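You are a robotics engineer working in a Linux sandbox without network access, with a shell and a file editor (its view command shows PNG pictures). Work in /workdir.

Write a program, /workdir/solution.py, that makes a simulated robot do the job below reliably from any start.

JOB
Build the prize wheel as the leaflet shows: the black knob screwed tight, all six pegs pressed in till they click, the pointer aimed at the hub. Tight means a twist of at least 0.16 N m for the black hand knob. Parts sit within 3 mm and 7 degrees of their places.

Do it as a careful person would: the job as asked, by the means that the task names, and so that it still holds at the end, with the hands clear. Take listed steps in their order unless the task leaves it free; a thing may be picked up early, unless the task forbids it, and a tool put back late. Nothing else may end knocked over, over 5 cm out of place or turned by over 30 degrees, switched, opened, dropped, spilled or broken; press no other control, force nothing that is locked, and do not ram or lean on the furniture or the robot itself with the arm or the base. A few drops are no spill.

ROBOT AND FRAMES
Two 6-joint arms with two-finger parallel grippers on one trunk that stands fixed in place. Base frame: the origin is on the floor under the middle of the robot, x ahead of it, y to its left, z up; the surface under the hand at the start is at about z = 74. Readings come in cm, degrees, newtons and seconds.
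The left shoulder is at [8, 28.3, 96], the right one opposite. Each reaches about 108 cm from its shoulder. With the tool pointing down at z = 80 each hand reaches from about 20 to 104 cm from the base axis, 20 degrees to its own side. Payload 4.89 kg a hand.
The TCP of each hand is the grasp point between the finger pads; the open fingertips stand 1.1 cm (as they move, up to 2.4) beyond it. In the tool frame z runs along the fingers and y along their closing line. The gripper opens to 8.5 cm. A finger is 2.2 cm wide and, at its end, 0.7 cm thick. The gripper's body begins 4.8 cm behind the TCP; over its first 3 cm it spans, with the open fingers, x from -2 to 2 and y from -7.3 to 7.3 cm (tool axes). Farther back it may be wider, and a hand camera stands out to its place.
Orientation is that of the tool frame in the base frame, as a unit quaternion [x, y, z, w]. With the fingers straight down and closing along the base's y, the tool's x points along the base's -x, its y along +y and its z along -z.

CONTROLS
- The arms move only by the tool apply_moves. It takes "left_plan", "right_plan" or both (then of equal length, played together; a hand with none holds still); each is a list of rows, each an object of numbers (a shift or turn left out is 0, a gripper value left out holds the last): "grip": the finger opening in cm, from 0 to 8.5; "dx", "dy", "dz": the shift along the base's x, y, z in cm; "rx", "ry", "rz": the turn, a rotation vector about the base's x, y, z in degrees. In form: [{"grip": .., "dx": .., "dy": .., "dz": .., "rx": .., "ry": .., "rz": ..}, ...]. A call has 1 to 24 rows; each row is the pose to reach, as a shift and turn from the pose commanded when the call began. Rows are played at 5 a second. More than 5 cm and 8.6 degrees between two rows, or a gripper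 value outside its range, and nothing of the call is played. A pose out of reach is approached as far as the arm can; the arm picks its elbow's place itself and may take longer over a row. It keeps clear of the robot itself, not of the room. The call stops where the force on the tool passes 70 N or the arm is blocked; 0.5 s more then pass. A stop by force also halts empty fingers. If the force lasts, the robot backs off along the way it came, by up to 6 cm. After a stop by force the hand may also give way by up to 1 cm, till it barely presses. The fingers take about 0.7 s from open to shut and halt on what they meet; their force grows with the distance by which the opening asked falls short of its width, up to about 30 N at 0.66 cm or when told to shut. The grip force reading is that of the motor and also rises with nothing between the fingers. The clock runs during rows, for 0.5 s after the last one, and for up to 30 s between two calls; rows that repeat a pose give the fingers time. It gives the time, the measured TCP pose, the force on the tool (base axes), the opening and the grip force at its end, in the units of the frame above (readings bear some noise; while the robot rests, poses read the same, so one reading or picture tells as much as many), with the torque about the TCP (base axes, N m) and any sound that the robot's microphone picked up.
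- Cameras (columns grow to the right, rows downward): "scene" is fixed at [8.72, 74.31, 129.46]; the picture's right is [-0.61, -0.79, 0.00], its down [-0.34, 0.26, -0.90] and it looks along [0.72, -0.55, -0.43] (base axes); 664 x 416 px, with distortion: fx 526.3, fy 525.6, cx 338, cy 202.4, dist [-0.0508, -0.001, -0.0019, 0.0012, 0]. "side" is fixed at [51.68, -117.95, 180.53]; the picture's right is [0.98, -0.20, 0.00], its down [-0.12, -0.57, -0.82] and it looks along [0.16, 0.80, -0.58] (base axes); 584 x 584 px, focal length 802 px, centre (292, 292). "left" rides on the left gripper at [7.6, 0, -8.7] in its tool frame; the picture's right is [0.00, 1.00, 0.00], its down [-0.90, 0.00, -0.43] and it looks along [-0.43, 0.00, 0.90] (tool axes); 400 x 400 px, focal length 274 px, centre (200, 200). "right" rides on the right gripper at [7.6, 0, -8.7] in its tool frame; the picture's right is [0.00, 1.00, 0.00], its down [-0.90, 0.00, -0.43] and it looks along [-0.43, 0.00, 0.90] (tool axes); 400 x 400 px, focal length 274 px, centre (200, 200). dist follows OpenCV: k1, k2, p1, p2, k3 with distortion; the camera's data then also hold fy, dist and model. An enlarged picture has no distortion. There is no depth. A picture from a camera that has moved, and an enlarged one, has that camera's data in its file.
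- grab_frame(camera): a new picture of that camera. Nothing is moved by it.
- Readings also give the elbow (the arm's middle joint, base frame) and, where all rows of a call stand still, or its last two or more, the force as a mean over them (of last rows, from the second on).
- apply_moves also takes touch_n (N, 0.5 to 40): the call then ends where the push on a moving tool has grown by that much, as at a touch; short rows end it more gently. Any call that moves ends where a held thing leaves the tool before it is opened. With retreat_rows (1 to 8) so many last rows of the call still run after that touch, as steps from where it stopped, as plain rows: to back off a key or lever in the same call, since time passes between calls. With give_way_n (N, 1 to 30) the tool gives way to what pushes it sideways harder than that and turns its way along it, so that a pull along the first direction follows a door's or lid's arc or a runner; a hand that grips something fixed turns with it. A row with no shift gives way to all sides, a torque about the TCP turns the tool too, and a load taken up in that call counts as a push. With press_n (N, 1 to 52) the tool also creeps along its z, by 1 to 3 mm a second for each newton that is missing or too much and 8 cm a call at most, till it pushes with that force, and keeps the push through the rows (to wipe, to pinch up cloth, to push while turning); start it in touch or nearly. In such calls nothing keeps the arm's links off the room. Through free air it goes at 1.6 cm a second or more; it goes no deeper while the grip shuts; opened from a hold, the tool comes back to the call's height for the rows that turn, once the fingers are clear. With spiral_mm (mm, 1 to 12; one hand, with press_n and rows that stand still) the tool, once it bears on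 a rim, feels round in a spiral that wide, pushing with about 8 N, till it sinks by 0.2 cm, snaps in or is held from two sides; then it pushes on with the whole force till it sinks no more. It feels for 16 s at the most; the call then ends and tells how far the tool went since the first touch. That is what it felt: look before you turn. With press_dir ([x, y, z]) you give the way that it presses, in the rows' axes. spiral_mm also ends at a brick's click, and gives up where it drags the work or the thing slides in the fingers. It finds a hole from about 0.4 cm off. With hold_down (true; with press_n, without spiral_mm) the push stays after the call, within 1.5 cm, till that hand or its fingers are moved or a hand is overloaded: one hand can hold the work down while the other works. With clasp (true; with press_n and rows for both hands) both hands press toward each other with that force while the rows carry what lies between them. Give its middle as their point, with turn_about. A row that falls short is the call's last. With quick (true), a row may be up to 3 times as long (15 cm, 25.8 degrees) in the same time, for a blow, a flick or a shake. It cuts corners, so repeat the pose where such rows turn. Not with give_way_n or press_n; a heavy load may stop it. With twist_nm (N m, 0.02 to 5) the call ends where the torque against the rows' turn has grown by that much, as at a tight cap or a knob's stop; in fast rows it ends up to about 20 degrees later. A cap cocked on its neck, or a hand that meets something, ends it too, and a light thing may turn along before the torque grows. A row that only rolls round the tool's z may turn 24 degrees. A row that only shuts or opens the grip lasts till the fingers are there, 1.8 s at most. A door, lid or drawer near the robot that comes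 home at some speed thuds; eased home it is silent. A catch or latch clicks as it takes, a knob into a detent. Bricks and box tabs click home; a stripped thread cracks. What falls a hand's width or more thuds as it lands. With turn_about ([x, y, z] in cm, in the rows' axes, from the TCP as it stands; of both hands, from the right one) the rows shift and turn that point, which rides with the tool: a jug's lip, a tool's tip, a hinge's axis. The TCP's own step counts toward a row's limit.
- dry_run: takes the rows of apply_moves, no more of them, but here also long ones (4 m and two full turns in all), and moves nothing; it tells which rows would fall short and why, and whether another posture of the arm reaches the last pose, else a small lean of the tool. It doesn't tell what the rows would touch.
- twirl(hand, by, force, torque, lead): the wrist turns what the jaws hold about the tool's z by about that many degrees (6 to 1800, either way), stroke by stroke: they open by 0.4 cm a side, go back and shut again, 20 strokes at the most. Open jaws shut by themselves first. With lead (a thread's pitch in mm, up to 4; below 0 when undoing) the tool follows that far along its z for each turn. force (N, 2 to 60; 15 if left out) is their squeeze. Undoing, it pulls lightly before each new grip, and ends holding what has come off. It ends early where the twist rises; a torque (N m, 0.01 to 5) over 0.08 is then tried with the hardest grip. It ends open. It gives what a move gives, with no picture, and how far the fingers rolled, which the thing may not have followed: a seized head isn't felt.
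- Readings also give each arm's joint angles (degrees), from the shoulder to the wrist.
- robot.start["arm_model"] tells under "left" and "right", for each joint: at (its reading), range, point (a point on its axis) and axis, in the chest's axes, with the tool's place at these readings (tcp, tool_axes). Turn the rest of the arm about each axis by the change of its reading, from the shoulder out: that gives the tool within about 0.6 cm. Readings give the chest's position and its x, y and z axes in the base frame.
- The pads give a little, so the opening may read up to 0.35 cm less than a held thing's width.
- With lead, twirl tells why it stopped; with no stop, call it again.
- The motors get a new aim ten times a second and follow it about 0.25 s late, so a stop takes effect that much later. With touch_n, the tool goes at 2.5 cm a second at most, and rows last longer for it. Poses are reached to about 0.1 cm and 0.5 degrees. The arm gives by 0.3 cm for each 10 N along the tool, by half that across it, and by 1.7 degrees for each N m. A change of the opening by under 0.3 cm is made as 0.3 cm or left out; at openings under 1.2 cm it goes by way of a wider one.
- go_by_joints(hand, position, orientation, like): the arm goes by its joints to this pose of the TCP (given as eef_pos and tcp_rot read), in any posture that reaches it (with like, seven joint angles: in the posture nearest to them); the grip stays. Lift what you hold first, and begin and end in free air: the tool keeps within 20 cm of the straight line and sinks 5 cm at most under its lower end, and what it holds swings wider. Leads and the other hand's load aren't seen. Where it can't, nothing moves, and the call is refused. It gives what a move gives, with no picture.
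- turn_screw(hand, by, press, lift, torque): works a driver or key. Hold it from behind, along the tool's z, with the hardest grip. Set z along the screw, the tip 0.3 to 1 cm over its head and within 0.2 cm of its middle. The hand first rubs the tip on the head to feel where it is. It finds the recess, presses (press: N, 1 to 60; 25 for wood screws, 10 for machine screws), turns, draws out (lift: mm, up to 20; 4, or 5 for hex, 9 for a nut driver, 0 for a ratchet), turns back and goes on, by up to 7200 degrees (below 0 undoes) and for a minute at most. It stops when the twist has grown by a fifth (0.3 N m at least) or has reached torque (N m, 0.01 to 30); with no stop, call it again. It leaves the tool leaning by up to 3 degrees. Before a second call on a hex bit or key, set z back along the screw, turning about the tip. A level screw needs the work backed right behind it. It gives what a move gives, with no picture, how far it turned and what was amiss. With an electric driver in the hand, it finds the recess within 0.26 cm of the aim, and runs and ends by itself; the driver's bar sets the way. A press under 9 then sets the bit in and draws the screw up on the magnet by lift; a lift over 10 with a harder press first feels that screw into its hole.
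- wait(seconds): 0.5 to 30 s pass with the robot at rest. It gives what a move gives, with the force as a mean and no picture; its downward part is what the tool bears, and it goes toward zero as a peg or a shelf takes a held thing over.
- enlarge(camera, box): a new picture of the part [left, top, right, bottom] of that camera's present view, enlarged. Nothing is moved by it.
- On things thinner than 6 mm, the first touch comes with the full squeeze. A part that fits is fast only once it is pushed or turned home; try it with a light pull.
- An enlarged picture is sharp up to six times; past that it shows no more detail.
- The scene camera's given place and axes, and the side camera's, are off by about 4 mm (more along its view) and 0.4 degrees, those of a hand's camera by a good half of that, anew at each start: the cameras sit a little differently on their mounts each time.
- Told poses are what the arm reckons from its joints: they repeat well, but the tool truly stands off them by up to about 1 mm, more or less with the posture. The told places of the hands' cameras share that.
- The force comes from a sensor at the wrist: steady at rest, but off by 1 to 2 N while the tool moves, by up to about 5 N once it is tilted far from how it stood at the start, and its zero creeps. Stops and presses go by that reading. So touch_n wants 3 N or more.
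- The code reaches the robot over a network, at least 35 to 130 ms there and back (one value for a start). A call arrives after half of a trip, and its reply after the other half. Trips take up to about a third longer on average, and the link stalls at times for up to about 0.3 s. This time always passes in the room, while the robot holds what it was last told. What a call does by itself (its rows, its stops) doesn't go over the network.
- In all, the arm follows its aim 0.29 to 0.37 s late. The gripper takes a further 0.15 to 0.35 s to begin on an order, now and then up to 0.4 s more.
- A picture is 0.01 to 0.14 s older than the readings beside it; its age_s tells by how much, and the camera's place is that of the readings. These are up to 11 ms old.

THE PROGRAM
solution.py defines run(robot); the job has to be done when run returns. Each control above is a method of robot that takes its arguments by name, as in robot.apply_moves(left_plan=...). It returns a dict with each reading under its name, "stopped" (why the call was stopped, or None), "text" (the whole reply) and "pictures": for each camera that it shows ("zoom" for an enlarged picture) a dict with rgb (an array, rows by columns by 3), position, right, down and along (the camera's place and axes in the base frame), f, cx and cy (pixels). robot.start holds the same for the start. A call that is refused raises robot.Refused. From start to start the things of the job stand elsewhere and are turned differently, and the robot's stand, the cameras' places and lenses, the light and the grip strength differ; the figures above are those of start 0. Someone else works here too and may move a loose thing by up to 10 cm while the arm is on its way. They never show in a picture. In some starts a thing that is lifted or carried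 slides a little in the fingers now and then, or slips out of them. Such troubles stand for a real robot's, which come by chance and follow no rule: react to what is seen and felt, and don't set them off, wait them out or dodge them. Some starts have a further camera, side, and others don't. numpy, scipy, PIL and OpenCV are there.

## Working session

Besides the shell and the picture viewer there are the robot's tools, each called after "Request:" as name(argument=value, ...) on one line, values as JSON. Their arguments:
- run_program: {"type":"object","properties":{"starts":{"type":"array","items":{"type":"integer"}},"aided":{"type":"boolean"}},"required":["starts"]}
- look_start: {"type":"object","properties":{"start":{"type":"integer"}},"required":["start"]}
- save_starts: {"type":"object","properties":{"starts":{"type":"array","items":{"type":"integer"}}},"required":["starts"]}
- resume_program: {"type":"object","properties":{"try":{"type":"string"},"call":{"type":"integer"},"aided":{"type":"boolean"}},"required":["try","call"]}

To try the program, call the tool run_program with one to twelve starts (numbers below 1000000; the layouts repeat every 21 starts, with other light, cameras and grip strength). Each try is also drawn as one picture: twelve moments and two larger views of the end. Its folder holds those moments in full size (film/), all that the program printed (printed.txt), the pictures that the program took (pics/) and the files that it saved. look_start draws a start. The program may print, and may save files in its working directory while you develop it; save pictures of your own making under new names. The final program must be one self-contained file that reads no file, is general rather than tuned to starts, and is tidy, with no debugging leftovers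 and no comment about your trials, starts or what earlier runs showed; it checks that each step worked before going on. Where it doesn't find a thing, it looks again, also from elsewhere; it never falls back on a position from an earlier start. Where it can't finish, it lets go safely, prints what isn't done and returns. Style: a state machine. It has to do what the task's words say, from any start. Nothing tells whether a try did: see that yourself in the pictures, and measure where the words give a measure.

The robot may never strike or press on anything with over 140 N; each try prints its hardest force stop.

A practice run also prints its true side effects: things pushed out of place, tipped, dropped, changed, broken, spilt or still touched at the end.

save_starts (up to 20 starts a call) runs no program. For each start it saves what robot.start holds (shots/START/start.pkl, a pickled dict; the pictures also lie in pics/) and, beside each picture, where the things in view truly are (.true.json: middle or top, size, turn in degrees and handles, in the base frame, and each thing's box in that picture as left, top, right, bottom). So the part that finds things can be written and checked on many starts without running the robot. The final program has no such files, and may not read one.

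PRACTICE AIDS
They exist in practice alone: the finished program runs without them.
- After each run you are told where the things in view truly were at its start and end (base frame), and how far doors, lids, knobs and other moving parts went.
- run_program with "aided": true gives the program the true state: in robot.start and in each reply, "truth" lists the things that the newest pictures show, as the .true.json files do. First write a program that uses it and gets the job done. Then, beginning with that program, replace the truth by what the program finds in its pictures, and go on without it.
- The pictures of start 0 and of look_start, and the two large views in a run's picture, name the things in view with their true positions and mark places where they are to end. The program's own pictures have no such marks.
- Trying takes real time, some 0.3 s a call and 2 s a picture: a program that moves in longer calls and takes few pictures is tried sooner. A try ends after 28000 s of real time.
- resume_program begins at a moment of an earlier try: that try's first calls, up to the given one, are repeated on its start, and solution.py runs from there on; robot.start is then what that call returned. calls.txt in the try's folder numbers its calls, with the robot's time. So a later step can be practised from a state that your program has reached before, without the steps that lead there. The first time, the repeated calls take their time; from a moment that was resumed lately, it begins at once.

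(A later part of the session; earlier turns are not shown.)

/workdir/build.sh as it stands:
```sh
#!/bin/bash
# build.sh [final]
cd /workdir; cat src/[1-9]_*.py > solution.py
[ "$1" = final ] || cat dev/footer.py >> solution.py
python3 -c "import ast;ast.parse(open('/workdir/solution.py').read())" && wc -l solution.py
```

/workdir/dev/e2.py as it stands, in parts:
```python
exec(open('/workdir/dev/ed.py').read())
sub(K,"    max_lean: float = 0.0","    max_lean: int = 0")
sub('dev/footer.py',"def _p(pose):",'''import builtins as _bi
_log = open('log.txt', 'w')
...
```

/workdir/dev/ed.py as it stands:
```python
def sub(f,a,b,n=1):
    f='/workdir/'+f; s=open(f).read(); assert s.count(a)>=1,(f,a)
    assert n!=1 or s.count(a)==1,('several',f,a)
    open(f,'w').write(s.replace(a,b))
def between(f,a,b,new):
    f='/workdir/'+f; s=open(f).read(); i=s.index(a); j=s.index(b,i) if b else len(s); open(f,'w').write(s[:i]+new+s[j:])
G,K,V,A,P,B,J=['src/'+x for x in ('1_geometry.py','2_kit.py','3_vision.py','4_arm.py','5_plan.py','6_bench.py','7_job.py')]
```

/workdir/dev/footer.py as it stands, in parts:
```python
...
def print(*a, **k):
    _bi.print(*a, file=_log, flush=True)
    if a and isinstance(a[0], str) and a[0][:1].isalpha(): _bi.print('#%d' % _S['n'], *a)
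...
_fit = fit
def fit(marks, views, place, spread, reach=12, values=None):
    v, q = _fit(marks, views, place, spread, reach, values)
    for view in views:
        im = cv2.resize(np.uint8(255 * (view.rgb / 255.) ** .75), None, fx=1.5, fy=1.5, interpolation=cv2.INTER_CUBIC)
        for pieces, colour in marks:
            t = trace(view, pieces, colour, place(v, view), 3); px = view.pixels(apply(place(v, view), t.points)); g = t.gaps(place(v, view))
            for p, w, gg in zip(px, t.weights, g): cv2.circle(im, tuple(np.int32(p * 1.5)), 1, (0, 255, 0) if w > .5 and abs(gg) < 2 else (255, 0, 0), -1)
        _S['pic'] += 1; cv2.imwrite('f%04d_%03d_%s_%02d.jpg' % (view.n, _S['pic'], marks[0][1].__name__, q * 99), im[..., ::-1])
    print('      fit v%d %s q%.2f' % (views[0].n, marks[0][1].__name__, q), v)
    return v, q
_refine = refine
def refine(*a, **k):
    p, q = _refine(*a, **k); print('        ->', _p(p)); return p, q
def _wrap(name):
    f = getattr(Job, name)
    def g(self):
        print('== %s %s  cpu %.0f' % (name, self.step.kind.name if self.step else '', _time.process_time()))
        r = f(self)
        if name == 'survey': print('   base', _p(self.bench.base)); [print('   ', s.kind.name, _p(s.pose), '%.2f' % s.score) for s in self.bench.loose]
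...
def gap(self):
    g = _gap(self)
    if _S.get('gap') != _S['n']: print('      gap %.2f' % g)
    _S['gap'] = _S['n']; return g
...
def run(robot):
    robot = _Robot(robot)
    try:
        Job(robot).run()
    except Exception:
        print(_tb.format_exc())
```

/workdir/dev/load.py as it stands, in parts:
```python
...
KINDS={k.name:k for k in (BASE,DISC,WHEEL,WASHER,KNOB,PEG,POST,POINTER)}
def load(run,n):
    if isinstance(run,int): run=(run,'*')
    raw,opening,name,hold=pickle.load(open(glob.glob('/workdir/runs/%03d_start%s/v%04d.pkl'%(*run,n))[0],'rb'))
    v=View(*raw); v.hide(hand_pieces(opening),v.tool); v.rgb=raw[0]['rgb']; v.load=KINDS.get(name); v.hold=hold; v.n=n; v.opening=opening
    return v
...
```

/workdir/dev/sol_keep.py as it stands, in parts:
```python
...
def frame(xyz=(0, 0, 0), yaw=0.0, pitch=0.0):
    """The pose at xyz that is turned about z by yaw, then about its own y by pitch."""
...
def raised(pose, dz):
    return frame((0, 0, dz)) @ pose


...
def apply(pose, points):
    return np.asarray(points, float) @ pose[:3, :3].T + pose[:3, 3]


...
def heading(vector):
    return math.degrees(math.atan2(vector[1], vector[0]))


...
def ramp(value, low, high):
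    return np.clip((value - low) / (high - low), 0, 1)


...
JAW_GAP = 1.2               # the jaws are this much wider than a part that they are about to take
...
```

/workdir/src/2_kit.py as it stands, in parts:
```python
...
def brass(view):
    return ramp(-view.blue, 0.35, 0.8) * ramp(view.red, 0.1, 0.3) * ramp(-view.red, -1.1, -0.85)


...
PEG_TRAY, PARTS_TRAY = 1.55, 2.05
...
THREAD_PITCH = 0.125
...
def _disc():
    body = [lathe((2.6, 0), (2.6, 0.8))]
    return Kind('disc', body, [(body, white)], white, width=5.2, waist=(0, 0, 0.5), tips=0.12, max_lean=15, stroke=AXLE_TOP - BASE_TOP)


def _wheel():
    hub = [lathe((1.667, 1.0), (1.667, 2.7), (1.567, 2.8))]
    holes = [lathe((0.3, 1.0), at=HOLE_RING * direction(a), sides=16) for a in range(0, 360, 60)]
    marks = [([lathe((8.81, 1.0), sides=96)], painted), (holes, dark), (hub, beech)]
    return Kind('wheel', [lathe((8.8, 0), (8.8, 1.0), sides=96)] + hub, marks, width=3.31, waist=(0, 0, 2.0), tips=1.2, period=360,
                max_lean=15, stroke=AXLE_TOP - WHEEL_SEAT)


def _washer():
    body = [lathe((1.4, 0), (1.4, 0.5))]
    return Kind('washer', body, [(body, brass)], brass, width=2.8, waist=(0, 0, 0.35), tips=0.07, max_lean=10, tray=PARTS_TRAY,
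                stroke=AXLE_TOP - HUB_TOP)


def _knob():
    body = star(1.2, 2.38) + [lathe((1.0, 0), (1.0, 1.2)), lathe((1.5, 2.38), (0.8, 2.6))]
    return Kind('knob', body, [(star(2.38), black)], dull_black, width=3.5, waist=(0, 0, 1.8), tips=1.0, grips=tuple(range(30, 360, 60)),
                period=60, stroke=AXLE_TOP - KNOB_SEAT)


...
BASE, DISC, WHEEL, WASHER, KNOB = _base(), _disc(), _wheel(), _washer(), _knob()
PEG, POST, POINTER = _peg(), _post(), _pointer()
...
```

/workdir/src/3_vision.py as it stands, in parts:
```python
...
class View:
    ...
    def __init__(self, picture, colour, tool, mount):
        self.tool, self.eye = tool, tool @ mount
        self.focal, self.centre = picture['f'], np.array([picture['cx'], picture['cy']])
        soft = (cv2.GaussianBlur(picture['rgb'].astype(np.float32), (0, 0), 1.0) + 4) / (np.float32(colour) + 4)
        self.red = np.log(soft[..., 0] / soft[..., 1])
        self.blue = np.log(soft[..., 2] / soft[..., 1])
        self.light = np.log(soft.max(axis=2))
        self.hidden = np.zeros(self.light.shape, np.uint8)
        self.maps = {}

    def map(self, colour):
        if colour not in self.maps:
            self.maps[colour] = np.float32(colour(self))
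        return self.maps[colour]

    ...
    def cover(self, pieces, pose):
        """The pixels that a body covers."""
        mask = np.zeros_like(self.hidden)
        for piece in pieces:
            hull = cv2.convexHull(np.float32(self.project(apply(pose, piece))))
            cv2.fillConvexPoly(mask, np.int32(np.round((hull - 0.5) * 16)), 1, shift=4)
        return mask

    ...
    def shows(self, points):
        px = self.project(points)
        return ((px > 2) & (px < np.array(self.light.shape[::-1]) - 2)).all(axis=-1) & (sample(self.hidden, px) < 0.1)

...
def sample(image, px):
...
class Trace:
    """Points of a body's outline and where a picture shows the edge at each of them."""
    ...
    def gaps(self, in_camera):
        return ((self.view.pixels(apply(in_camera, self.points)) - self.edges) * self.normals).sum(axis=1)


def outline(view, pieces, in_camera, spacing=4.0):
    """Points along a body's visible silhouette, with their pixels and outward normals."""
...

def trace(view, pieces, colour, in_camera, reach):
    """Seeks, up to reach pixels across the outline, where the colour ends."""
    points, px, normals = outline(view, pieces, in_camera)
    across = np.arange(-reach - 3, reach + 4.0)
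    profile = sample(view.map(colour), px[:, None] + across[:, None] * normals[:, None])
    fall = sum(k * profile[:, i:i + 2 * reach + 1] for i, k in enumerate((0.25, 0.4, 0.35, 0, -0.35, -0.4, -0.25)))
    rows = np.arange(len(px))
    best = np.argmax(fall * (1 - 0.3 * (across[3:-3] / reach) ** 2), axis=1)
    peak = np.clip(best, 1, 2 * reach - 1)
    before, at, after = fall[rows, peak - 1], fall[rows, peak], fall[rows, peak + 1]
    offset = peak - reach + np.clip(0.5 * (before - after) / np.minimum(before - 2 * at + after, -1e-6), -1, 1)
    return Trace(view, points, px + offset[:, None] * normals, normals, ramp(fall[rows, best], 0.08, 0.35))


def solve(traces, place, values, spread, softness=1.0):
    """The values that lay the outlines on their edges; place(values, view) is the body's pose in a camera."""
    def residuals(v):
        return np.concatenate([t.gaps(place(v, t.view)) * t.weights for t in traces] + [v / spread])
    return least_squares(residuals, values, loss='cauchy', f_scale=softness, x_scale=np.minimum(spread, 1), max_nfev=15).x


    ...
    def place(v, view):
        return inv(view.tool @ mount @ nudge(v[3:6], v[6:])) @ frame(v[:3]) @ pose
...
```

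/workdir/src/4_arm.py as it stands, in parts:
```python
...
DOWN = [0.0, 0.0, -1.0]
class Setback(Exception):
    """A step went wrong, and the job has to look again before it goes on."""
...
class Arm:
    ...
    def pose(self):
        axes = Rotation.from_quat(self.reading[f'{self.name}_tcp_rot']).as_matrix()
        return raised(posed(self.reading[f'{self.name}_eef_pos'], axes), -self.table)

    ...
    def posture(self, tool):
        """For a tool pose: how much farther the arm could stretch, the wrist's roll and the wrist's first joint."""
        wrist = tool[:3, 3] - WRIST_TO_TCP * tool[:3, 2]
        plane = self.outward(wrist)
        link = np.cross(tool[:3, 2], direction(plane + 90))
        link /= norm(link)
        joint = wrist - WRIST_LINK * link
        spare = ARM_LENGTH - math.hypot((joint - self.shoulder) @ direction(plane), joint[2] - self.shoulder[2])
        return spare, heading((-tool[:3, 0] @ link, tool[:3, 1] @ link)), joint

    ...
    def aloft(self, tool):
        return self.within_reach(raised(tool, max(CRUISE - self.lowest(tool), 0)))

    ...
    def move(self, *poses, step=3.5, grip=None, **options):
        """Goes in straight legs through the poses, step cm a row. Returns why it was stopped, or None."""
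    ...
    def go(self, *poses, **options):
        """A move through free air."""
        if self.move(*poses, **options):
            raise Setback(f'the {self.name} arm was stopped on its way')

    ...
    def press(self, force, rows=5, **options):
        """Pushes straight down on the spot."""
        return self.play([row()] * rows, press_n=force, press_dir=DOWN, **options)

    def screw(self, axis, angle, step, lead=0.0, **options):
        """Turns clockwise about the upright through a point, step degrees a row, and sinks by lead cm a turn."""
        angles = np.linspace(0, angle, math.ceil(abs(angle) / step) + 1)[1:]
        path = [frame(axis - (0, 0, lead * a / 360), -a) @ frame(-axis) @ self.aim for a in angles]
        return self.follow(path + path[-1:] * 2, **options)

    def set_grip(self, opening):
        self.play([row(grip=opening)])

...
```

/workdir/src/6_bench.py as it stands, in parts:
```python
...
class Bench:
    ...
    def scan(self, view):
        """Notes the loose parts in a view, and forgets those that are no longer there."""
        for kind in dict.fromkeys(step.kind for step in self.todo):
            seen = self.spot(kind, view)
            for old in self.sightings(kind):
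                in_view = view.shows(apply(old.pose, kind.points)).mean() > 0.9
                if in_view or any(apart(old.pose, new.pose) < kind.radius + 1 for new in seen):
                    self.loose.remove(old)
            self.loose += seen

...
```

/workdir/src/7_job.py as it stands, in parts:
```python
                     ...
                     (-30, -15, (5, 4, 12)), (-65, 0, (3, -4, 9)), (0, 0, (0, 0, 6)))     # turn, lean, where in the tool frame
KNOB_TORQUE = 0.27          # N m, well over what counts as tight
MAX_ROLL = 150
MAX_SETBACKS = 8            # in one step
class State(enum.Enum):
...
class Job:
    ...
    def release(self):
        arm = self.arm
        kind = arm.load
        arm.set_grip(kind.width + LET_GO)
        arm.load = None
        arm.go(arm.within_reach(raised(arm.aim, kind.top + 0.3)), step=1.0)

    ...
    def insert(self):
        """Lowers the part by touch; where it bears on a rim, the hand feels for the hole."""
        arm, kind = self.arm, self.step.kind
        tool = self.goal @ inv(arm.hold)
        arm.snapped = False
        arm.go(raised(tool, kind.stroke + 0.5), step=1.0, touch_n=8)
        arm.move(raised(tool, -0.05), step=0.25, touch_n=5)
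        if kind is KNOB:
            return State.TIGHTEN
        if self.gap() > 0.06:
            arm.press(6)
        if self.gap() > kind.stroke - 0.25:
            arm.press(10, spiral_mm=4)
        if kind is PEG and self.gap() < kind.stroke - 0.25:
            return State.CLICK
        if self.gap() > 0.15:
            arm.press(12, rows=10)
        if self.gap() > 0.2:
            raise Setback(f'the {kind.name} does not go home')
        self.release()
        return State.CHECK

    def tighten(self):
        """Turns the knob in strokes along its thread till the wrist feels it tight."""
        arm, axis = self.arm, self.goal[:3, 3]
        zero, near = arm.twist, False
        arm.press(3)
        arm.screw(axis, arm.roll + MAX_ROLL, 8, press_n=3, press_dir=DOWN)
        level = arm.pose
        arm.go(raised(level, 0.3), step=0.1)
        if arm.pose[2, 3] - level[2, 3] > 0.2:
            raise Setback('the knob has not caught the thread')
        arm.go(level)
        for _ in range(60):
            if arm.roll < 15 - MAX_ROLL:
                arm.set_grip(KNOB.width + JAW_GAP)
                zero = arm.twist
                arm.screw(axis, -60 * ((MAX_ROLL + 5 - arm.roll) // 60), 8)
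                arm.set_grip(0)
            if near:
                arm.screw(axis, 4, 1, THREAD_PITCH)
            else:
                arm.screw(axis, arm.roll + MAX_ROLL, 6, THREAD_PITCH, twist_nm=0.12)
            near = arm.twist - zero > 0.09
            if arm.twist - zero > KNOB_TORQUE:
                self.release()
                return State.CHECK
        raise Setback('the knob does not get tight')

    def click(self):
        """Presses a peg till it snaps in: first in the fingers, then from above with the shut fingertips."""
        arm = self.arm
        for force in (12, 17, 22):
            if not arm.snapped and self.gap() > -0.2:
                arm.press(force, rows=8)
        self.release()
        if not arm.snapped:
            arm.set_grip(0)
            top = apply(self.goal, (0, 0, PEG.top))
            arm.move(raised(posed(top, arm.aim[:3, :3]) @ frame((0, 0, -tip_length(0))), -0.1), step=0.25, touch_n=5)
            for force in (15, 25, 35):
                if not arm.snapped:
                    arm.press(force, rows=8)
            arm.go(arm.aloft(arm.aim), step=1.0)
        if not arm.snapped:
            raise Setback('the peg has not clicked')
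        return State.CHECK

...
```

View /workdir/dev/a.png

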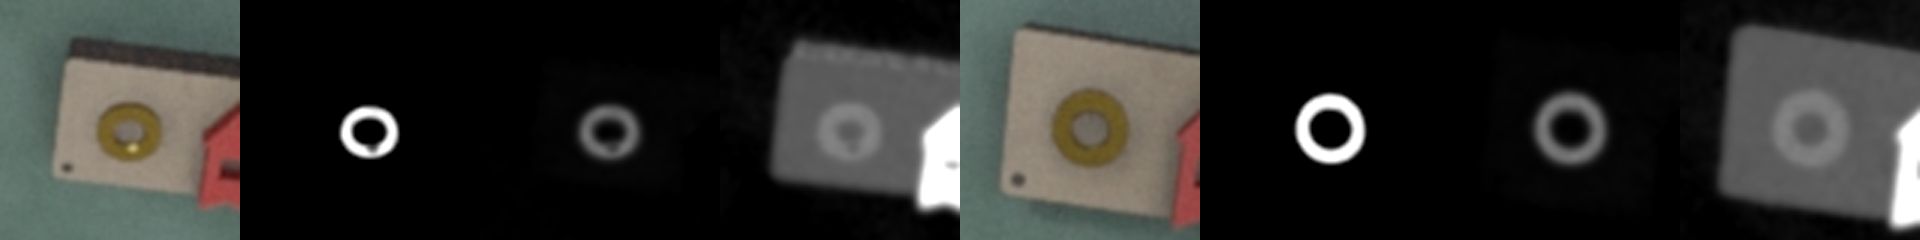

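```bash
cd /workdir; cat > dev/e3.py <<'EOF'
exec(open('/workdir/dev/ed.py').read())
sub(V,'''        soft = (cv2.GaussianBlur(picture['rgb'].astype(np.float32), (0, 0), 1.0) + 4) / (np.float32(colour) + 4)
''','''        soft = (cv2.GaussianBlur(picture['rgb'].astype(np.float32), (0, 0), 1.0) + 4) / (np.float32(colour) + 4)
        self.channels = cv2.split(soft)
''')
between(V,"def trace(","def solve(",'''def falls(image, px, normals, reach):
    """How much an image drops outward, at each whole pixel up to reach across an outline."""
    profile = sample(image, px[:, None] + np.arange(-reach - 3, reach + 4.0)[:, None] * normals[:, None])
    return sum(k * profile[:, i:i + 2 * reach + 1] for i, k in enumerate((0.25, 0.4, 0.35, 0, -0.35, -0.4, -0.25)))


def trace(view, pieces, colour, in_camera, reach):
    """Seeks, up to reach pixels across the outline, where the colour ends; with no colour, any edge."""
    points, px, normals = outline(view, pieces, in_camera)
    if colour:
        fall = falls(view.map(colour), px, normals, reach)
    else:
        fall = 1.5 * norm([falls(c, px, normals, reach) for c in view.channels], axis=0) / np.exp(sample(view.light, px))[:, None]
    rows = np.arange(len(px))
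    best = np.argmax(fall * (1 - 0.3 * np.linspace(-1, 1, 2 * reach + 1) ** 2), axis=1)
    peak = np.clip(best, 1, 2 * reach - 1)
    before, at, after = fall[rows, peak - 1], fall[rows, peak], fall[rows, peak + 1]
    offset = peak - reach + np.clip(0.5 * (before - after) / np.minimum(before - 2 * at + after, -1e-6), -1, 1)
    return Trace(view, points, px + offset[:, None] * normals, normals, ramp(fall[rows, best], 0.08, 0.35))


''')
between(V,"def fit(","def refine(",'''def fit(marks, views, place, spread, reach=12, values=None):
    """Fits outlines by colour from coarse to fine, then by contrast, which is sharper.

    Returns the values and the share of the outline that lies where its colour ends.
    """
    def traces(px, by_colour=True):
        return [trace(v, pieces, by_colour and colour, place(values, v), px) for v in views for pieces, colour in marks]
    spread = np.array(spread, float)
    values = np.zeros(len(spread)) if values is None else values
    for px in (reach, max(reach * 2 // 3, 5), max(reach // 3, 5)):
        values = solve(traces(px), place, values, spread, max(2.0, px / 4))
    for px in (4, 2):
        values = solve(traces(px, by_colour=False), place, values, spread)
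    hits = np.concatenate([(np.abs(t.gaps(place(values, t.view))) < 3.5) * t.weights for t in traces(5)])
    return values, hits.sum() / max(len(hits), 20)


''')
sub(K,"ramp(-view.blue, 0.35, 0.8) * ramp(view.red, 0.1, 0.3)","ramp(-view.blue, 0.25, 0.7) * ramp(view.red, 0.05, 0.25)")
sub(A,"heading((-tool[:3, 0] @ link, tool[:3, 1] @ link)), joint","-heading((-tool[:3, 0] @ link, tool[:3, 1] @ link)), joint")
sub(B,'''                in_view = view.shows(apply(old.pose, kind.points)).mean() > 0.9
                if in_view or any(''','''                pieces, colour = kind.marks[0]
                body = view.cover(pieces, old.pose) > 0
                gone = view.shows(apply(old.pose, kind.points)).all() and view.map(kind.blob or colour)[body].mean() < 0.1
                if gone or any(''')
sub('dev/footer.py',"t = trace(view, pieces, colour, place(v, view), 3);","t = trace(view, pieces, None, place(v, view), 3);")
EOF
python3 dev/e3.py; cat > dev/t12.py <<'EOF'
exec(open('/workdir/dev/load.py').read())
import re
# refit all resting-part close views with free height
for f in sorted(glob.glob('/workdir/runs/013_*/log.txt'))+['/workdir/runs/010_start7/printed.txt']:
    run=(int(f.split('/')[3][:3]),f.split('start')[1].split('/')[0]); L=open(f).read().split('\n'); st='';out={}
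    for i,l in enumerate(L):
        if l.startswith('=='): st=l.split()
        m=re.match(r'\s+fit v(\d+) (\w+) q',l)
        if m and st[1] in('find','pick') and '->' in L[i+1] and float(l.split(' q')[1][:4])>.3:
            k=KINDS[st[2]]; x=[float(t) for t in re.findall(r'-?\d+\.\d+',L[i+1])]
            v=load(run,int(m[1])); p0=frame(x[:3],x[3])
            p,q=refine(k.marks,[v],p0,.3,rise=1,turn=30*bool(k.period)); p2,q2=refine(k.marks,[v],p0,.3,turn=30*bool(k.period))
            out.setdefault(k.name,[]).append('%+.2f/%.2f'%(p[2,3]-x[2],q2))
    print(run,{k:' '.join(v) for k,v in out.items()})
EOF
python3 dev/t12.py
```

```text
(13, '0') {'disc': '-0.09/1.00 -0.08/0.99', 'wheel': '-0.06/1.00 -0.06/1.00', 'washer': '-0.71/1.00 -0.02/1.00 -0.14/0.74 -0.10/0.91', 'knob': '+0.06/1.00 +0.05/0.99'}
(13, '1') {'disc': '-0.09/0.97 -0.09/1.00', 'wheel': '-0.09/1.00 -0.12/0.98', 'washer': '-0.07/1.00 -0.06/1.00', 'knob': '+0.09/1.00 +0.00/1.00'}
(13, '2') {'disc': '-0.47/1.00 -0.10/0.98', 'wheel': '-0.07/0.98 -0.06/0.97', 'washer': '-0.07/1.00 -0.01/1.00 -0.16/0.73 -0.13/0.87 -0.17/0.73 -0.14/0.87 -0.18/0.72 -0.11/0.89', 'knob': '+0.08/1.00 -0.04/0.99'}
(13, '3') {'disc': '-0.48/0.96 -0.05/0.92', 'wheel': '-0.05/0.99 -0.05/1.00', 'washer': '-0.01/1.00 -0.00/1.00', 'knob': '+0.04/1.00 +0.02/0.98'}
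(13, '4') {'disc': '-0.49/0.97 -0.13/0.99 -0.49/0.97 -0.10/0.97', 'wheel': '-0.05/0.99 -0.08/1.00', 'washer': '+0.04/1.00 -0.01/1.00', 'knob': '+0.02/1.00 +0.01/1.00'}
(13, '5') {'disc': '-0.53/1.00 -0.11/0.99', 'wheel': '-0.07/0.98 -0.11/0.96', 'washer': '-0.07/1.00 -0.08/1.00', 'knob': '-0.02/1.00 -0.02/1.00'}
(10, '7') {'disc': '-0.54/0.99 -0.10/0.99', 'wheel': '-0.08/0.98 -0.07/0.98', 'washer': '-0.01/1.00 -0.02/1.00', 'knob': '-0.05/1.00 -0.03/0.94', 'peg': '-0.47/1.00 -0.25/1.00 -0.35/1.00 -0.21/1.00 -0.38/1.00 -0.26/1.00 -0.45/1.00 -0.28/1.00 -0.43/1.00 -0.34/1.00 -0.39/1.00 -0.24/1.00', 'post': '-0.30/0.96 -0.06/0.99', 'pointer': '-0.01/1.00 -0.01/0.99'}
```

```bash
cd /workdir; cat > dev/e4.py <<'EOF'
exec(open('/workdir/dev/ed.py').read())
between(J,"        arm.move(raised(tool, -0.05), step=0.25, touch_n=5)\n        if kind is KNOB:","    def tighten(",'''        arm.move(raised(tool, -0.05), step=0.25, touch_n=5)
        if kind is KNOB:
            return State.TIGHTEN
        for force in (6, 10, 10, 14, 14):
            if self.gap() < (kind.stroke - 0.3 if kind is PEG else 0.07):
                break
            if force > 6 and self.gap() > kind.stroke - 0.2:
                arm.press(force, spiral_mm=4)
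            else:
                arm.press(force, rows=8)
            if self.gap() > 0.3 and kind is not PEG:
                arm.move(raised(arm.aim, -self.gap() - 0.05), step=0.25, touch_n=5)
        if self.gap() > (kind.stroke - 0.3 if kind is PEG else 0.3):
            raise Setback(f'the {kind.name} does not go home')
        if kind is PEG:
            return State.CLICK
        self.release()
        return State.CHECK

''')
sub(K,"tips=0.07, max_lean=10, tray","tips=0.07, tray")
sub(K,"tips=0.12, max_lean=15,","tips=0.12, max_lean=10,")
sub(K,"period=360,\n                max_lean=20, tray=PARTS_TRAY","period=360,\n                max_lean=10, tray=PARTS_TRAY")
sub('dev/footer.py',"        print(_tb.format_exc())","        print(' ' + _tb.format_exc()); print('CRASH', _tb.format_exc().strip().split('\\n')[-1])")
EOF
python3 dev/e4.py; ./build.sh; python3 dev/t9.py | sed -E 's/peg:([lr])(-?[0-9]+)[^ ]*/p\1\2/g' | cut -c1-230
```

```text
1441 solution.py
0 5s dis:l0/0>-13(0.0) whe:l0/60>-52(0.8) was:-- kno:l0/9>-18(0.1) pl0 pl0 pl0 pl0 pl0 pl0 pos:r10/0>72(2.7) poi:--
1 5s dis:l0/0>-12(0.0) whe:l0/0>2(0.0) was:-- kno:l0/4>-3(0.2) pl0 pl0 pl0 pl0 pl0 pl5 pos:r0/0>87(1.3) poi:r0/3>-93(4.4)
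2 6s dis:l0/0>-12(0.0) whe:l0/0>13(0.1) was:-- kno:l0/0>-25(0.1) pl5 pl5 pl0 pl0 pl0 pl0 pos:r5/0>4(1.8) poi:r0/-4>-176(8.1)
3 5s dis:l0/-15>-16(0.0) whe:l0/45>-58(0.8) was:-- kno:l0/-18>-2(0.1) pl15 pl5 pr0 pl5 pr0 pr0 pos:r0/0>88(1.1) poi:r0/0>-92(3.8)
4 5s dis:l0/0>-13(0.0) whe:l0/45>-44(0.5) was:-- kno:l0/-4>-10(0.1) pl0 pl0 pl0 pl0 pl0 pl0 pos:r0/0>80(0.8) poi:r0/0>-100(4.4)
5 5s dis:l0/0>-9(0.0) whe:l0/-30>8(0.4) was:-- kno:l0/-10>-8(0.0) pl10 pl5 pr0 pl0 pr0 pr5 pos:r0/0>82(0.9) poi:r0/0>-98(4.1)
6 5s dis:l0/-15>-20(0.0) whe:l0/-15>14(0.2) was:r0/60>22(1.3) kno:l0/-19>-40(0.2) pl0 pr0 pl0 pr0 pl0 pr0 pos:r0/0>-70(1.6) poi:r0/0>-70(3.1)
7 5s dis:l0/15>-22(0.0) whe:l0/-30>13(0.4) was:r0/60>23(0.8) kno:l0/-16>-6(0.1) pr0 pl0 pr0 pr0 pr0 pr0 pos:r0/0>84(1.0) poi:r0/0>-96(3.9)
8 4s dis:l0/-15>-10(0.0) whe:l0/75>-61(1.4) was:-- kno:l0/-17>9(0.0) pl5 pl0 pl0 pl0 pl0 pl5 pos:l20/0>-80(5.6) poi:--
9 4s dis:l0/0>-10(0.2) whe:l0/-30>25(0.9) was:-- kno:l0/-52>-4(0.5) pl15 pl10 pl5 pl5 pr0 pl5 pos:r0/0>85(1.4) poi:r0/0>-95(4.4)
10 4s dis:l0/15>-18(0.0) whe:l0/30>-37(0.2) was:-- kno:l0/6>-16(0.2) pl0 pl0 pl0 pl0 pr0 pl0 pos:l5/0>14(2.1) poi:--
11 3s dis:l0/0>-7(0.0) whe:l0/45>-22(0.2) was:-- kno:l0/-45>-5(0.1) pl5 pl5 pl0 pl0 pl0 pl5 pos:l20/0>-95(6.1) poi:--
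12 5s dis:l0/-15>-2(0.0) whe:l0/30>-10(0.0) was:-- kno:l0/-44>6(0.2) pl0 pl0 pl0 pl0 pl0 pl0 pos:l5/0>-83(3.0) poi:--
13 5s dis:l0/0>-10(0.0) whe:l0/0>7(0.1) was:-- kno:l0/-14>-3(0.0) pl0 pl0 pl0 pl5 pl5 pl10 pos:r20/0>87(5.7) poi:--
14 5s dis:l0/0>-10(0.0) whe:l0/30>-47(0.3) was:-- kno:l0/10>-24(0.2) pr5 pl5 pr0 pl0 pr0 pr0 pos:l20/0>6(5.0) poi:--
15 3s dis:l0/15>-22(0.0) whe:l0/90>-102(3.1) was:r0/60>25(1.3) kno:l0/-17>-4(0.0) pl0 pl0 pl0 pl5 pr0 pr0 pos:r0/0>86(1.0) poi:r0/4>-94(4.3)
16 4s dis:l0/0>-10(0.0) whe:l0/-45>50(1.3) was:-- kno:l0/2>-4(0.0) pl5 pl5 pl0 pl0 pl0 pl0 pos:l5/0>-94(3.3) poi:--
17 3s dis:l0/0>-16(0.1) whe:l0/30>-20(0.3) was:-- kno:l0/-4>16(0.4) pl15 pl10 pl5 pr5 pl10 pr10 pos:-- poi:--
18 4s dis:l0/0>-7(0.0) whe:l0/-60>48(1.7) was:-- kno:l0/-40>-35(0.2) pl0 pl0 pl0 pl0 pl0 pl0 pos:l10/0>-5(2.3) poi:--
19 3s dis:l0/-15>-16(0.0) whe:l0/-60>68(2.3) was:-- kno:l0/-46>-2(0.2) pl0 pl0 pl0 pl0 pr0 pl0 pos:r0/0>88(1.0) poi:r0/4>-92(4.3)
```

Request:
run_program(starts=[0], aided=true)

```text
start 0: the program ran to its end; ended at 471 s after 317 calls; force stops 0; side effects: wheel knob is still touched; picture: runs/014_start0/film.png
truly, at the start (base frame, cm): walnut wheel base middle [86.4, 18.4, 77.6], turned -108.0 degrees; white bearing disc middle [66.5, 35.2, 74.4], turned 145.0 degrees; rainbow wheel middle [85.4, 54.4, 75.4], turned 4.0 degrees; thick brass washer middle [88.5, -11.5, 76.3], turned -90.0 degrees; square pointer post middle [88.5, -1.3, 77.3], turned -90.0 degrees; red pointer middle [88.1, -6.5, 76.6], turned 0.0 degrees; white wheel peg middle [71.2, -3.4, 76.2], turned -90.0 degrees; white wheel peg middle [75.8, -3.4, 76.2], turned -90.0 degrees; white wheel peg middle [71.2, -8.0, 76.2], turned -90.0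 degrees; white wheel peg middle [75.8, -8.0, 76.2], turned -90.0 degrees; white wheel peg middle [71.2, -12.6, 76.2], turned -90.0 degrees; white wheel peg middle [75.8, -12.6, 76.2], turned -90.0 degrees; black hand knob middle [68.5, 12.1, 75.3], turned -141.0 degrees; gold ball finial middle [68.5, 67.0, 75.1], turned -90.0 degrees
truly, at the end (base frame, cm): walnut wheel base middle [71.3, 11.8, 88.1], turned -14.0 degrees; white bearing disc middle [70.0, 12.3, 86.4], turned -118.0 degrees; rainbow wheel middle [69.3, 12.2, 88.0], turned 14.0 degrees; thick brass washer middle [68.7, 12.1, 89.5], turned -6.0 degrees; square pointer post middle [88.5, -1.3, 77.3], turned -90.0 degrees; red pointer middle [88.1, -6.5, 76.6], turned 0.0 degrees; white wheel peg middle [71.2, -3.4, 76.2], turned -90.0 degrees; white wheel peg middle [75.8, -3.4, 76.2], turned -90.0 degrees; white wheel peg middle [71.2, -8.0, 76.2], turned -90.0 degrees; white wheel peg middle [75.8, -8.0, 76.2], turned -90.0 degrees; white wheel peg middle [71.2, -12.6, 76.2], turned -90.0 degrees; white wheel peg middle [75.8, -12.6, 76.2], turned -90.0 degrees; black hand knob middle [68.1, 12.1, 91.1], turned -71.0 degrees
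#236 tighten: the knob does not get tight
#246 recover: the base is nowhere to be seen
#256 recover: the base is nowhere to be seen
#266 recover: the base is nowhere to be seen
#276 recover: the base is nowhere to be seen
#286 recover: the base is nowhere to be seen
#296 recover: the base is nowhere to be seen
#306 recover: the base is nowhere to be seen
#316 recover: the base is nowhere to be seen
#317 not done: knob, peg, peg, peg, peg, peg, peg, post, pointer
```

```bash
cd /workdir; sed -n '/== insert knob/,/== recover/p' runs/014_start0/log.txt | cut -c1-200 | sed -e 's/stopped in row//' -e 's/(left hand): the torque grew by.*/TWIST/' | awk 'NR<22 || NR>40' | head -75
```

```text
== insert knob  cpu 6
   #130 t192 l {'touch_n': 8} [86.98 20.22 10.94 y-18.2 l-0.1] F[-0.1 -0.2 -0.4] T[0.02, -0.01, 0.01] o3.51  
   #131 t194 l {'touch_n': 5} [86.97 20.26 10.16 y-18.2 l0.0] F[ 0.1 -0.8  0.7] T[-0.01, 0.01, 0.02] o3.51 STOP  7 (left hand): touch 
== tighten knob  cpu 6
   #132 t195 l {'press_n': 3} [86.97 20.26 10.16 y-18.2 l0.0] F[-0.4  0.2  3.1] T[-0.06, -0.01, 0.02] o3.51  
   #133 t200 l {'press_n': 3} [87.00 20.25 10.12 y-156.0 l-0.1] F[0.9 2.5 2.6] T[-0.08, -0.05, 0.02] o3.51  
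   #134 t201 l  [86.94 20.17 10.14 y-155.8 l-0.1] F[-0.2  1.8 -4. ] T[-0.07, -0.06, 0.03] o3.51  
   #135 t202 l  [86.93 20.18 10.13 y-155.8 l-0.1] F[-1.2  1.3 -3.4] T[-0.07, -0.08, 0.02] o3.51  
   #136 t204 l  [86.95 20.17 10.25 y-155.8 l-0.1] F[-0.4 -0.3  0.2] T[0.05, -0.06, 0.0] o4.68  
   #137 t208 l  [86.93 20.15 10.23 y2.2 l-0.2] F[ 0.  -0.2 -0.1] T[0.02, 0.01, 0.0] o4.68  
   #138 t213 l  [86.94 20.13 10.21 y143.9 l-0.1] F[-0.1 -0.1 -0.1] T[0.01, -0.03, 0.0] o4.68  
   #139 t215 l  [86.96 20.15 10.23 y143.9 l-0.1] F[0.  0.  0.2] T[0.02, -0.01, 0.01] o3.51  
   #140 t220 l {'twist_nm': 0.12} [86.87 20.16 10.18 y24.1 l-0.3] F[-2.5  2.1  0.3] T[0.01, 0.03, 0.05] o3.51  
   #141 t224 l {'twist_nm': 0.12} [86.95 20.24 10.13 y-95.9 l0.0] F[1.2 0.2 0. ] T[0.05, 0.08, 0.04] o3.51  
   #142 t227 l {'twist_nm': 0.12} [87.00 20.19 10.11 y-155.9 l-0.0] F[-0.1 -0.1 -0.1] T[0.01, -0.05, 0.01] o3.51  
   #143 t229 l  [87.00 20.19 10.10 y-155.9 l-0.0] F[-0.3 -0.4  0. ] T[0.05, -0.06, 0.0] o4.68  
   #144 t233 l  [86.94 20.16 10.12 y1.9 l-0.1] F[ 0.   0.  -0.1] T[0.0, 0.0, 0.01] o4.68  
   #145 t238 l  [87.00 20.10 10.11 y144.1 l0.1] F[-0.2 -0.2  0.3] T[0.02, -0.04, -0.01] o4.68  
   #146 t239 l  [87.02 20.12 10.13 y144.1 l-0.0] F[-0.1  0.4  0.4] T[-0.05, -0.01, 0.0] o3.51  
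   #147 t244 l {'twist_nm': 0.12} [86.89 20.13 10.09 y26.7 l-0.1] F[-0.5  0.1 -0.3] T[0.05, -0.03, 0.03] o3.51  
   #148 t249 l {'twist_nm': 0.12} [86.96 20.22 10.03 y-91.0 l-0.0] F[ 0.1 -0.4 -0.1] T[0.06, -0.02, 0.04] o3.51  
   #168 t320 l {'twist_nm': 0.12} [86.91 20.15 9.82 y24.1 l0.0] F[-0.2  0.3 -0.1] T[0.0, 0.0, 0.05] o3.51  
   #169 t324 l {'twist_nm': 0.12} [86.96 20.20 9.78 y-95.8 l0.1] F[-2.4 -2.2 -0.5] T[0.05, -0.04, 0.04] o3.51  
   #170 t328 l {'twist_nm': 0.12} [86.99 20.19 9.76 y-156.0 l0.1] F[-0.3 -0.4 -0.3] T[0.03, -0.05, 0.02] o3.51  
   #171 t329 l  [86.99 20.18 9.76 y-156.0 l0.1] F[-0.1 -0.2 -0.4] T[0.02, -0.03, 0.0] o4.68  
   #172 t334 l  [86.95 20.21 9.73 y2.1 l-0.2] F[ 0.1 -0.3 -0.1] T[0.03, 0.02, -0.01] o4.68  
   #173 t338 l  [86.99 20.16 9.73 y144.0 l-0.1] F[0.  0.1 0.2] T[-0.02, 0.0, 0.02] o4.68  
   #174 t340 l  [86.99 20.14 9.75 y144.0 l-0.1] F[ 0.   0.  -0.1] T[0.01, 0.01, 0.01] o3.51  
   #175 t345 l {'twist_nm': 0.12} [86.90 20.13 9.69 y24.2 l-0.2] F[0.2 0.  0. ] T[0.05, 0.06, 0.04] o3.51  
   #176 t350 l {'twist_nm': 0.12} [86.97 20.21 9.67 y-95.9 l-0.2] F[-2.4 -2.6  0.2] T[0.06, -0.02, 0.04] o3.51  
   #177 t353 l {'twist_nm': 0.12} [87.00 20.19 9.65 y-156.0 l-0.1] F[0.1 0.2 0. ] T[-0.03, 0.0, 0.04] o3.51  
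   #178 t354 l  [87.00 20.19 9.65 y-156.0 l-0.1] F[0.  0.1 0. ] T[0.0, -0.01, 0.02] o4.68  
   #179 t359 l  [86.94 20.21 9.66 y2.3 l-0.1] F[ 0.1  0.  -0.1] T[0.01, 0.01, 0.01] o4.68  
   #180 t364 l  [87.00 20.11 9.64 y144.1 l0.1] F[ 0.  -0.1  0. ] T[0.0, -0.01, 0.01] o4.68  
   #181 t365 l  [87.02 20.11 9.68 y144.1 l0.0] F[-1.9 -1.8  0.6] T[-0.09, -0.01, 0.01] o3.51  
   #182 t370 l {'twist_nm': 0.12} [86.90 20.14 9.66 y24.0 l-0.2] F[-2.3 -2.   2.4] T[0.05, 0.01, 0.04] o3.51  
   #183 t374 l {'twist_nm': 0.12} [86.91 20.26 9.60 y-63.3 l-0.1] F[ 0.3 -0.6  0.8] T[0.0, 0.01, -0.16] o3.51 STOP  16 TWIST
   #184 t374 l {'twist_nm': 0.12} [86.91 20.26 9.60 y-65.3 l-0.1] F[0.1 0.1 0.2] T[-0.02, -0.01, -0.2] o3.51 STOP  3 TWIST
   #185 t375 l {'twist_nm': 0.12} [86.92 20.26 9.60 y-67.2 l-0.1] F[ 0.2  0.5 -0.1] T[-0.03, 0.0, -0.21] o3.51 STOP  2 TWIST
   #186 t376 l {'twist_nm': 0.12} [86.92 20.26 9.60 y-68.2 l-0.1] F[ 0.   0.3 -0.2] T[0.01, -0.01, -0.23] o3.51 STOP  2 TWIST
   #187 t377 l {'twist_nm': 0.12} [86.92 20.26 9.60 y-69.8 l-0.1] F[ 0.1 -0.2 -0.2] T[0.06, 0.0, -0.23] o3.51 STOP  2 TWIST
   #188 t378 l {'twist_nm': 0.12} [86.92 20.26 9.60 y-71.4 l-0.1] F[ 0.4  0.4 -0.4] T[0.0, 0.04, -0.27] o3.51 STOP  2 TWIST
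   #189 t379 l {'twist_nm': 0.12} [86.92 20.26 9.60 y-73.0 l-0.1] F[0.1 0.5 0.1] T[-0.02, 0.01, -0.3] o3.51 STOP  2 TWIST
   #190 t380 l {'twist_nm': 0.12} [86.92 20.26 9.60 y-74.4 l-0.1] F[0.1 0.2 0.3] T[0.02, 0.02, -0.27] o3.51 STOP  2 TWIST
   #191 t381 l {'twist_nm': 0.12} [86.92 20.26 9.59 y-75.9 l-0.1] F[-0.5  0.   0.5] T[0.05, -0.04, -0.3] o3.51 STOP  2 TWIST
   #192 t382 l {'twist_nm': 0.12} [86.92 20.26 9.59 y-77.2 l-0.2] F[ 0.1  0.  -0.3] T[0.0, 0.02, -0.3] o3.51 STOP  2 TWIST
   #193 t383 l {'twist_nm': 0.12} [86.92 20.26 9.59 y-78.6 l-0.1] F[ 0.   0.2 -0.2] T[0.02, -0.03, -0.29] o3.51 STOP  2 TWIST
   #194 t384 l {'twist_nm': 0.12} [86.91 20.26 9.59 y-80.2 l-0.2] F[-0.6 -0.2  0.5] T[0.05, -0.01, -0.3] o3.51 STOP  2 TWIST
   #195 t385 l {'twist_nm': 0.12} [86.91 20.26 9.59 y-81.4 l-0.2] F[-0.5  0.2  0. ] T[0.03, -0.06, -0.3] o3.51 STOP  2 TWIST
   #196 t386 l {'twist_nm': 0.12} [86.91 20.26 9.59 y-82.8 l-0.2] F[0.  0.4 0.3] T[-0.03, 0.0, -0.29] o3.51 STOP  2 TWIST
   #197 t387 l {'twist_nm': 0.12} [86.92 20.27 9.59 y-84.6 l-0.2] F[-0.3  0.5  0. ] T[0.01, -0.04, -0.28] o3.48 STOP  2 TWIST
   #198 t388 l {'twist_nm': 0.12} [86.92 20.27 9.59 y-85.9 l-0.2] F[0.  0.4 0.1] T[0.01, 0.0, -0.29] o3.48 STOP  2 TWIST
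   #199 t388 l {'twist_nm': 0.12} [86.92 20.27 9.59 y-87.2 l-0.1] F[0.4 0.2 0. ] T[0.02, 0.04, -0.28] o3.48 STOP  2 TWIST
   #200 t389 l {'twist_nm': 0.12} [86.92 20.28 9.59 y-89.1 l-0.1] F[ 0.   0.5 -0.1] T[0.0, 0.05, -0.29] o3.45 STOP  2 TWIST
   #201 t390 l {'twist_nm': 0.12} [86.93 20.28 9.59 y-90.3 l0.0] F[-0.1  0.5 -0.5] T[0.0, -0.01, -0.29] o3.45 STOP  2 TWIST
   #202 t391 l {'twist_nm': 0.12} [86.93 20.29 9.59 y-91.4 l0.0] F[-0.2  0.7  0. ] T[-0.03, -0.03, -0.29] o3.39 STOP  2 TWIST
   #203 t392 l {'twist_nm': 0.12} [86.93 20.29 9.59 y-92.9 l0.0] F[ 0.   0.1 -0.2] T[0.03, -0.04, -0.29] o3.39 STOP  2 TWIST
   #204 t393 l {'twist_nm': 0.12} [86.92 20.29 9.59 y-94.5 l0.0] F[0.1 0.4 0.4] T[0.01, 0.03, -0.28] o3.39 STOP  2 TWIST
   #205 t394 l {'twist_nm': 0.12} [86.92 20.29 9.59 y-95.5 l0.0] F[0.2 0.2 0.2] T[0.02, 0.02, -0.29] o3.39 STOP  2 TWIST
   #206 t395 l {'twist_nm': 0.12} [86.92 20.29 9.58 y-97.0 l-0.1] F[0.  0.4 0.1] T[-0.01, -0.01, -0.29] o3.39 STOP  2 TWIST
   #207 t396 l {'twist_nm': 0.12} [86.91 20.31 9.58 y-98.8 l0.0] F[-0.7  0.7  0.3] T[0.03, -0.02, -0.28] o3.39 STOP  2 TWIST
   #208 t397 l {'twist_nm': 0.12} [86.91 20.31 9.58 y-100.4 l-0.1] F[ 0.1  0.7 -0.1] T[-0.03, 0.05, -0.29] o3.39 STOP  3 TWIST
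   #209 t398 l {'twist_nm': 0.12} [86.92 20.31 9.57 y-102.0 l0.0] F[-0.3  0.7  0.2] T[-0.03, -0.05, -0.3] o3.39 STOP  2 TWIST
   #210 t399 l {'twist_nm': 0.12} [86.91 20.31 9.57 y-103.5 l0.1] F[-0.2  0.  -0.2] T[0.04, 0.0, -0.29] o3.39 STOP  2 TWIST
   #211 t400 l {'twist_nm': 0.12} [86.91 20.31 9.57 y-104.9 l0.1] F[0.8 0.2 0. ] T[0.01, 0.05, -0.29] o3.39 STOP  2 TWIST
   #212 t401 l {'twist_nm': 0.12} [86.87 20.32 9.59 y-106.6 l-0.0] F[-0.6  0.4  0.2] T[0.01, -0.03, -0.29] o3.39 STOP  2 TWIST
   #213 t402 l {'twist_nm': 0.12} [86.87 20.31 9.58 y-107.8 l-0.0] F[ 0.   0.2 -0.3] T[0.01, -0.02, -0.27] o3.45 STOP  2 TWIST
   #214 t402 l {'twist_nm': 0.12} [86.87 20.32 9.58 y-109.2 l-0.0] F[-0.1  0.5  0.2] T[0.01, 0.04, -0.29] o3.45 STOP  2 TWIST
   #215 t404 l {'twist_nm': 0.12} [86.86 20.32 9.58 y-110.7 l0.1] F[0.  0.7 0.1] T[-0.04, 0.02, -0.29] o3.45 STOP  2 TWIST
   #216 t404 l {'twist_nm': 0.12} [86.86 20.31 9.58 y-112.0 l0.0] F[ 0.  -0.1  0. ] T[0.04, 0.02, -0.3] o3.45 STOP  2 TWIST
   #217 t405 l {'twist_nm': 0.12} [86.84 20.33 9.58 y-113.6 l0.0] F[-0.2  0.9  0. ] T[-0.03, 0.09, -0.28] o3.45 STOP  2 TWIST
   #218 t406 l {'twist_nm': 0.12} [86.84 20.32 9.57 y-114.7 l0.0] F[-0.2 -0.1  0.5] T[0.04, 0.01, -0.28] o3.45 STOP  2 TWIST
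   #219 t407 l {'twist_nm': 0.12} [86.83 20.33 9.57 y-116.0 l0.2] F[-0.1  0.1 -0.1] T[0.05, 0.04, -0.3] o3.45 STOP  2 TWIST
   #220 t408 l {'twist_nm': 0.12} [86.84 20.32 9.57 y-117.3 l0.0] F[0.3 0.1 0. ] T[0.06, 0.0, -0.28] o3.45 STOP  2 TWIST
   #221 t409 l {'twist_nm': 0.12} [86.84 20.33 9.57 y-119.0 l0.2] F[-0.1  0.1 -0.1] T[0.04, 0.05, -0.28] o3.45 STOP  2 TWIST
```

```bash
cd /workdir; cat > solution.py <<'EOF'
import numpy as np
from scipy.spatial.transform import Rotation as Ro
def run(robot):
    out=[]
    def mv(t,rows,**k):
        r=robot.apply_moves(left_plan=rows,**k)
        R=Ro.from_quat(r['left_tcp_rot']).as_matrix(); yaw=np.degrees(np.arctan2(R[1,1],R[0,1]))-90
        out.append('%s%.0f:%.2f/%.2f%s'%(t,yaw,r['left_torque'][2],r['left_opening'],r.get('heard','')))
        return r
    for i in range(22):
        mv('',[{'rz':-1},{'rz':-2},{'rz':-3},{'rz':-4},{'rz':-4},{'rz':-4}])
    mv('open',[{'grip':4.6}])
    mv('up',[{'dz':3},{'dz':6}])
    print(' '.join(out))
EOF
```

```text
(no output)
```

Request:
resume_program(try="014_start0", call=183)

```text
start 0: the program ran to its end; ended at 417 s after 24 calls; force stops 0; side effects: none; picture: runs/015_start0/film.png
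truly, at the start (base frame, cm): walnut wheel base middle [86.4, 18.4, 77.6], turned -108.0 degrees; white bearing disc middle [66.5, 35.2, 74.4], turned 145.0 degrees; rainbow wheel middle [85.4, 54.4, 75.4], turned 4.0 degrees; thick brass washer middle [88.5, -11.5, 76.3], turned -90.0 degrees; square pointer post middle [88.5, -1.3, 77.3], turned -90.0 degrees; red pointer middle [88.1, -6.5, 76.6], turned 0.0 degrees; white wheel peg middle [71.2, -3.4, 76.2], turned -90.0 degrees; white wheel peg middle [75.8, -3.4, 76.2], turned -90.0 degrees; white wheel peg middle [71.2, -8.0, 76.2], turned -90.0 degrees; white wheel peg middle [75.8, -8.0, 76.2], turned -90.0 degrees; white wheel peg middle [71.2, -12.6, 76.2], turned -90.0 degrees; white wheel peg middle [75.8, -12.6, 76.2], turned -90.0 degrees; black hand knob middle [68.5, 12.1, 75.3], turned -141.0 degrees; gold ball finial middle [68.5, 67.0, 75.1], turned -90.0 degrees
truly, at the end (base frame, cm): walnut wheel base middle [85.1, 19.7, 77.6], turned -164.0 degrees; white bearing disc middle [86.9, 20.1, 76.4], turned 87.0 degrees; rainbow wheel middle [86.9, 20.2, 78.2], turned -139.0 degrees; thick brass washer middle [86.9, 20.2, 79.8], turned -159.0 degrees; square pointer post middle [88.5, -1.3, 77.3], turned -90.0 degrees; red pointer middle [88.1, -6.5, 76.6], turned 0.0 degrees; white wheel peg middle [71.2, -3.4, 76.2], turned -90.0 degrees; white wheel peg middle [75.8, -3.4, 76.2], turned -90.0 degrees; white wheel peg middle [71.2, -8.0, 76.2], turned -90.0 degrees; white wheel peg middle [75.8, -8.0, 76.2], turned -90.0 degrees; white wheel peg middle [71.2, -12.6, 76.2], turned -90.0 degrees; white wheel peg middle [75.8, -12.6, 76.2], turned -90.0 degrees; black hand knob middle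 [86.9, 20.2, 81.5], turned 136.0 degrees; leaflet middle [114.2, 12.0, 87.3], turned -83.0 degrees
-66:0.21/3.51 -70:0.23/3.51 -74:0.29/3.51 -78:0.29/3.51 -82:0.39/3.51 -86:0.41/3.51 -90:0.28/3.48 -94:0.23/3.45 -98:0.35/3.39 -102:0.39/3.39 -106:0.37/3.39 -110:0.36/3.39 -114:0.36/3.39 -118:0.41/3.39 -122:0.40/3.39 -126:0.41/3.39 -130:0.33/3.39 -134:0.33/3.39 -138:0.34/3.39 -142:0.40/3.39 -147:0.28/3.39 -150:0.41/3.39 open-151:0.01/4.59 up-151:0.01/4.59
```

```bash
cd /workdir; cat > dev/e5.py <<'EOF'
exec(open('/workdir/dev/ed.py').read())
sub(K,"width=3.5, waist=(0, 0, 1.8), tips=1.0, grips=tuple(range(30, 360, 60)),","width=3.42, waist=(0, 0, 1.8), tips=1.0, grips=tuple(range(0, 360, 60)),")
between(J,"    def tighten(","    def click(",'''    def tighten(self):
        """Runs the knob down its thread in strokes, and ends in small steps till the wrist feels it tight."""
        arm, axis = self.arm, self.goal[:3, 3]
        zero = arm.twist
        arm.press(3)
        arm.screw(axis, arm.roll + MAX_ROLL, 8, press_n=3, press_dir=DOWN)
        level = arm.pose
        arm.go(raised(level, 0.3), step=0.1)
        if arm.pose[2, 3] - level[2, 3] > 0.2:
            raise Setback('the knob has not caught the thread')
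        arm.go(level)
        for _ in range(MAX_STROKES):
            arm.set_grip(KNOB.width + JAW_GAP)
            zero = arm.twist
            arm.screw(axis, -60 * ((MAX_ROLL + 15 - arm.roll) // 60), 8)
            arm.set_grip(0)
            if not arm.screw(axis, arm.roll + MAX_ROLL, 6, THREAD_PITCH, twist_nm=0.1):
                continue
            twist = 0.0
            for _ in range(8):
                if twist < KNOB_AIM:
                    arm.screw(axis, 3, 1)
                    twist = max(twist, arm.twist - zero)
            if twist > KNOB_TIGHT:
                self.release()
                return State.CHECK
        self.release()
        raise Setback('the knob does not get tight')

''')
sub(J,"KNOB_TORQUE = 0.27          # N m, well over what counts as tight\nMAX_ROLL = 150","KNOB_TIGHT, KNOB_AIM = 0.19, 0.25       # N m; both have a margin over the 0.16 asked for\nMAX_ROLL, MAX_STROKES = 145, 14")
sub(J,'''        arm.go(arm.aloft(arm.aim), step=1.0)
        if arm.load and abs(''','''        if arm.move(arm.aloft(arm.aim), step=0.5, touch_n=7) and arm.load:
            self.release()
        if arm.load and abs(''')
EOF
python3 dev/e5.py; ./build.sh
```

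```text
1444 solution.py
```

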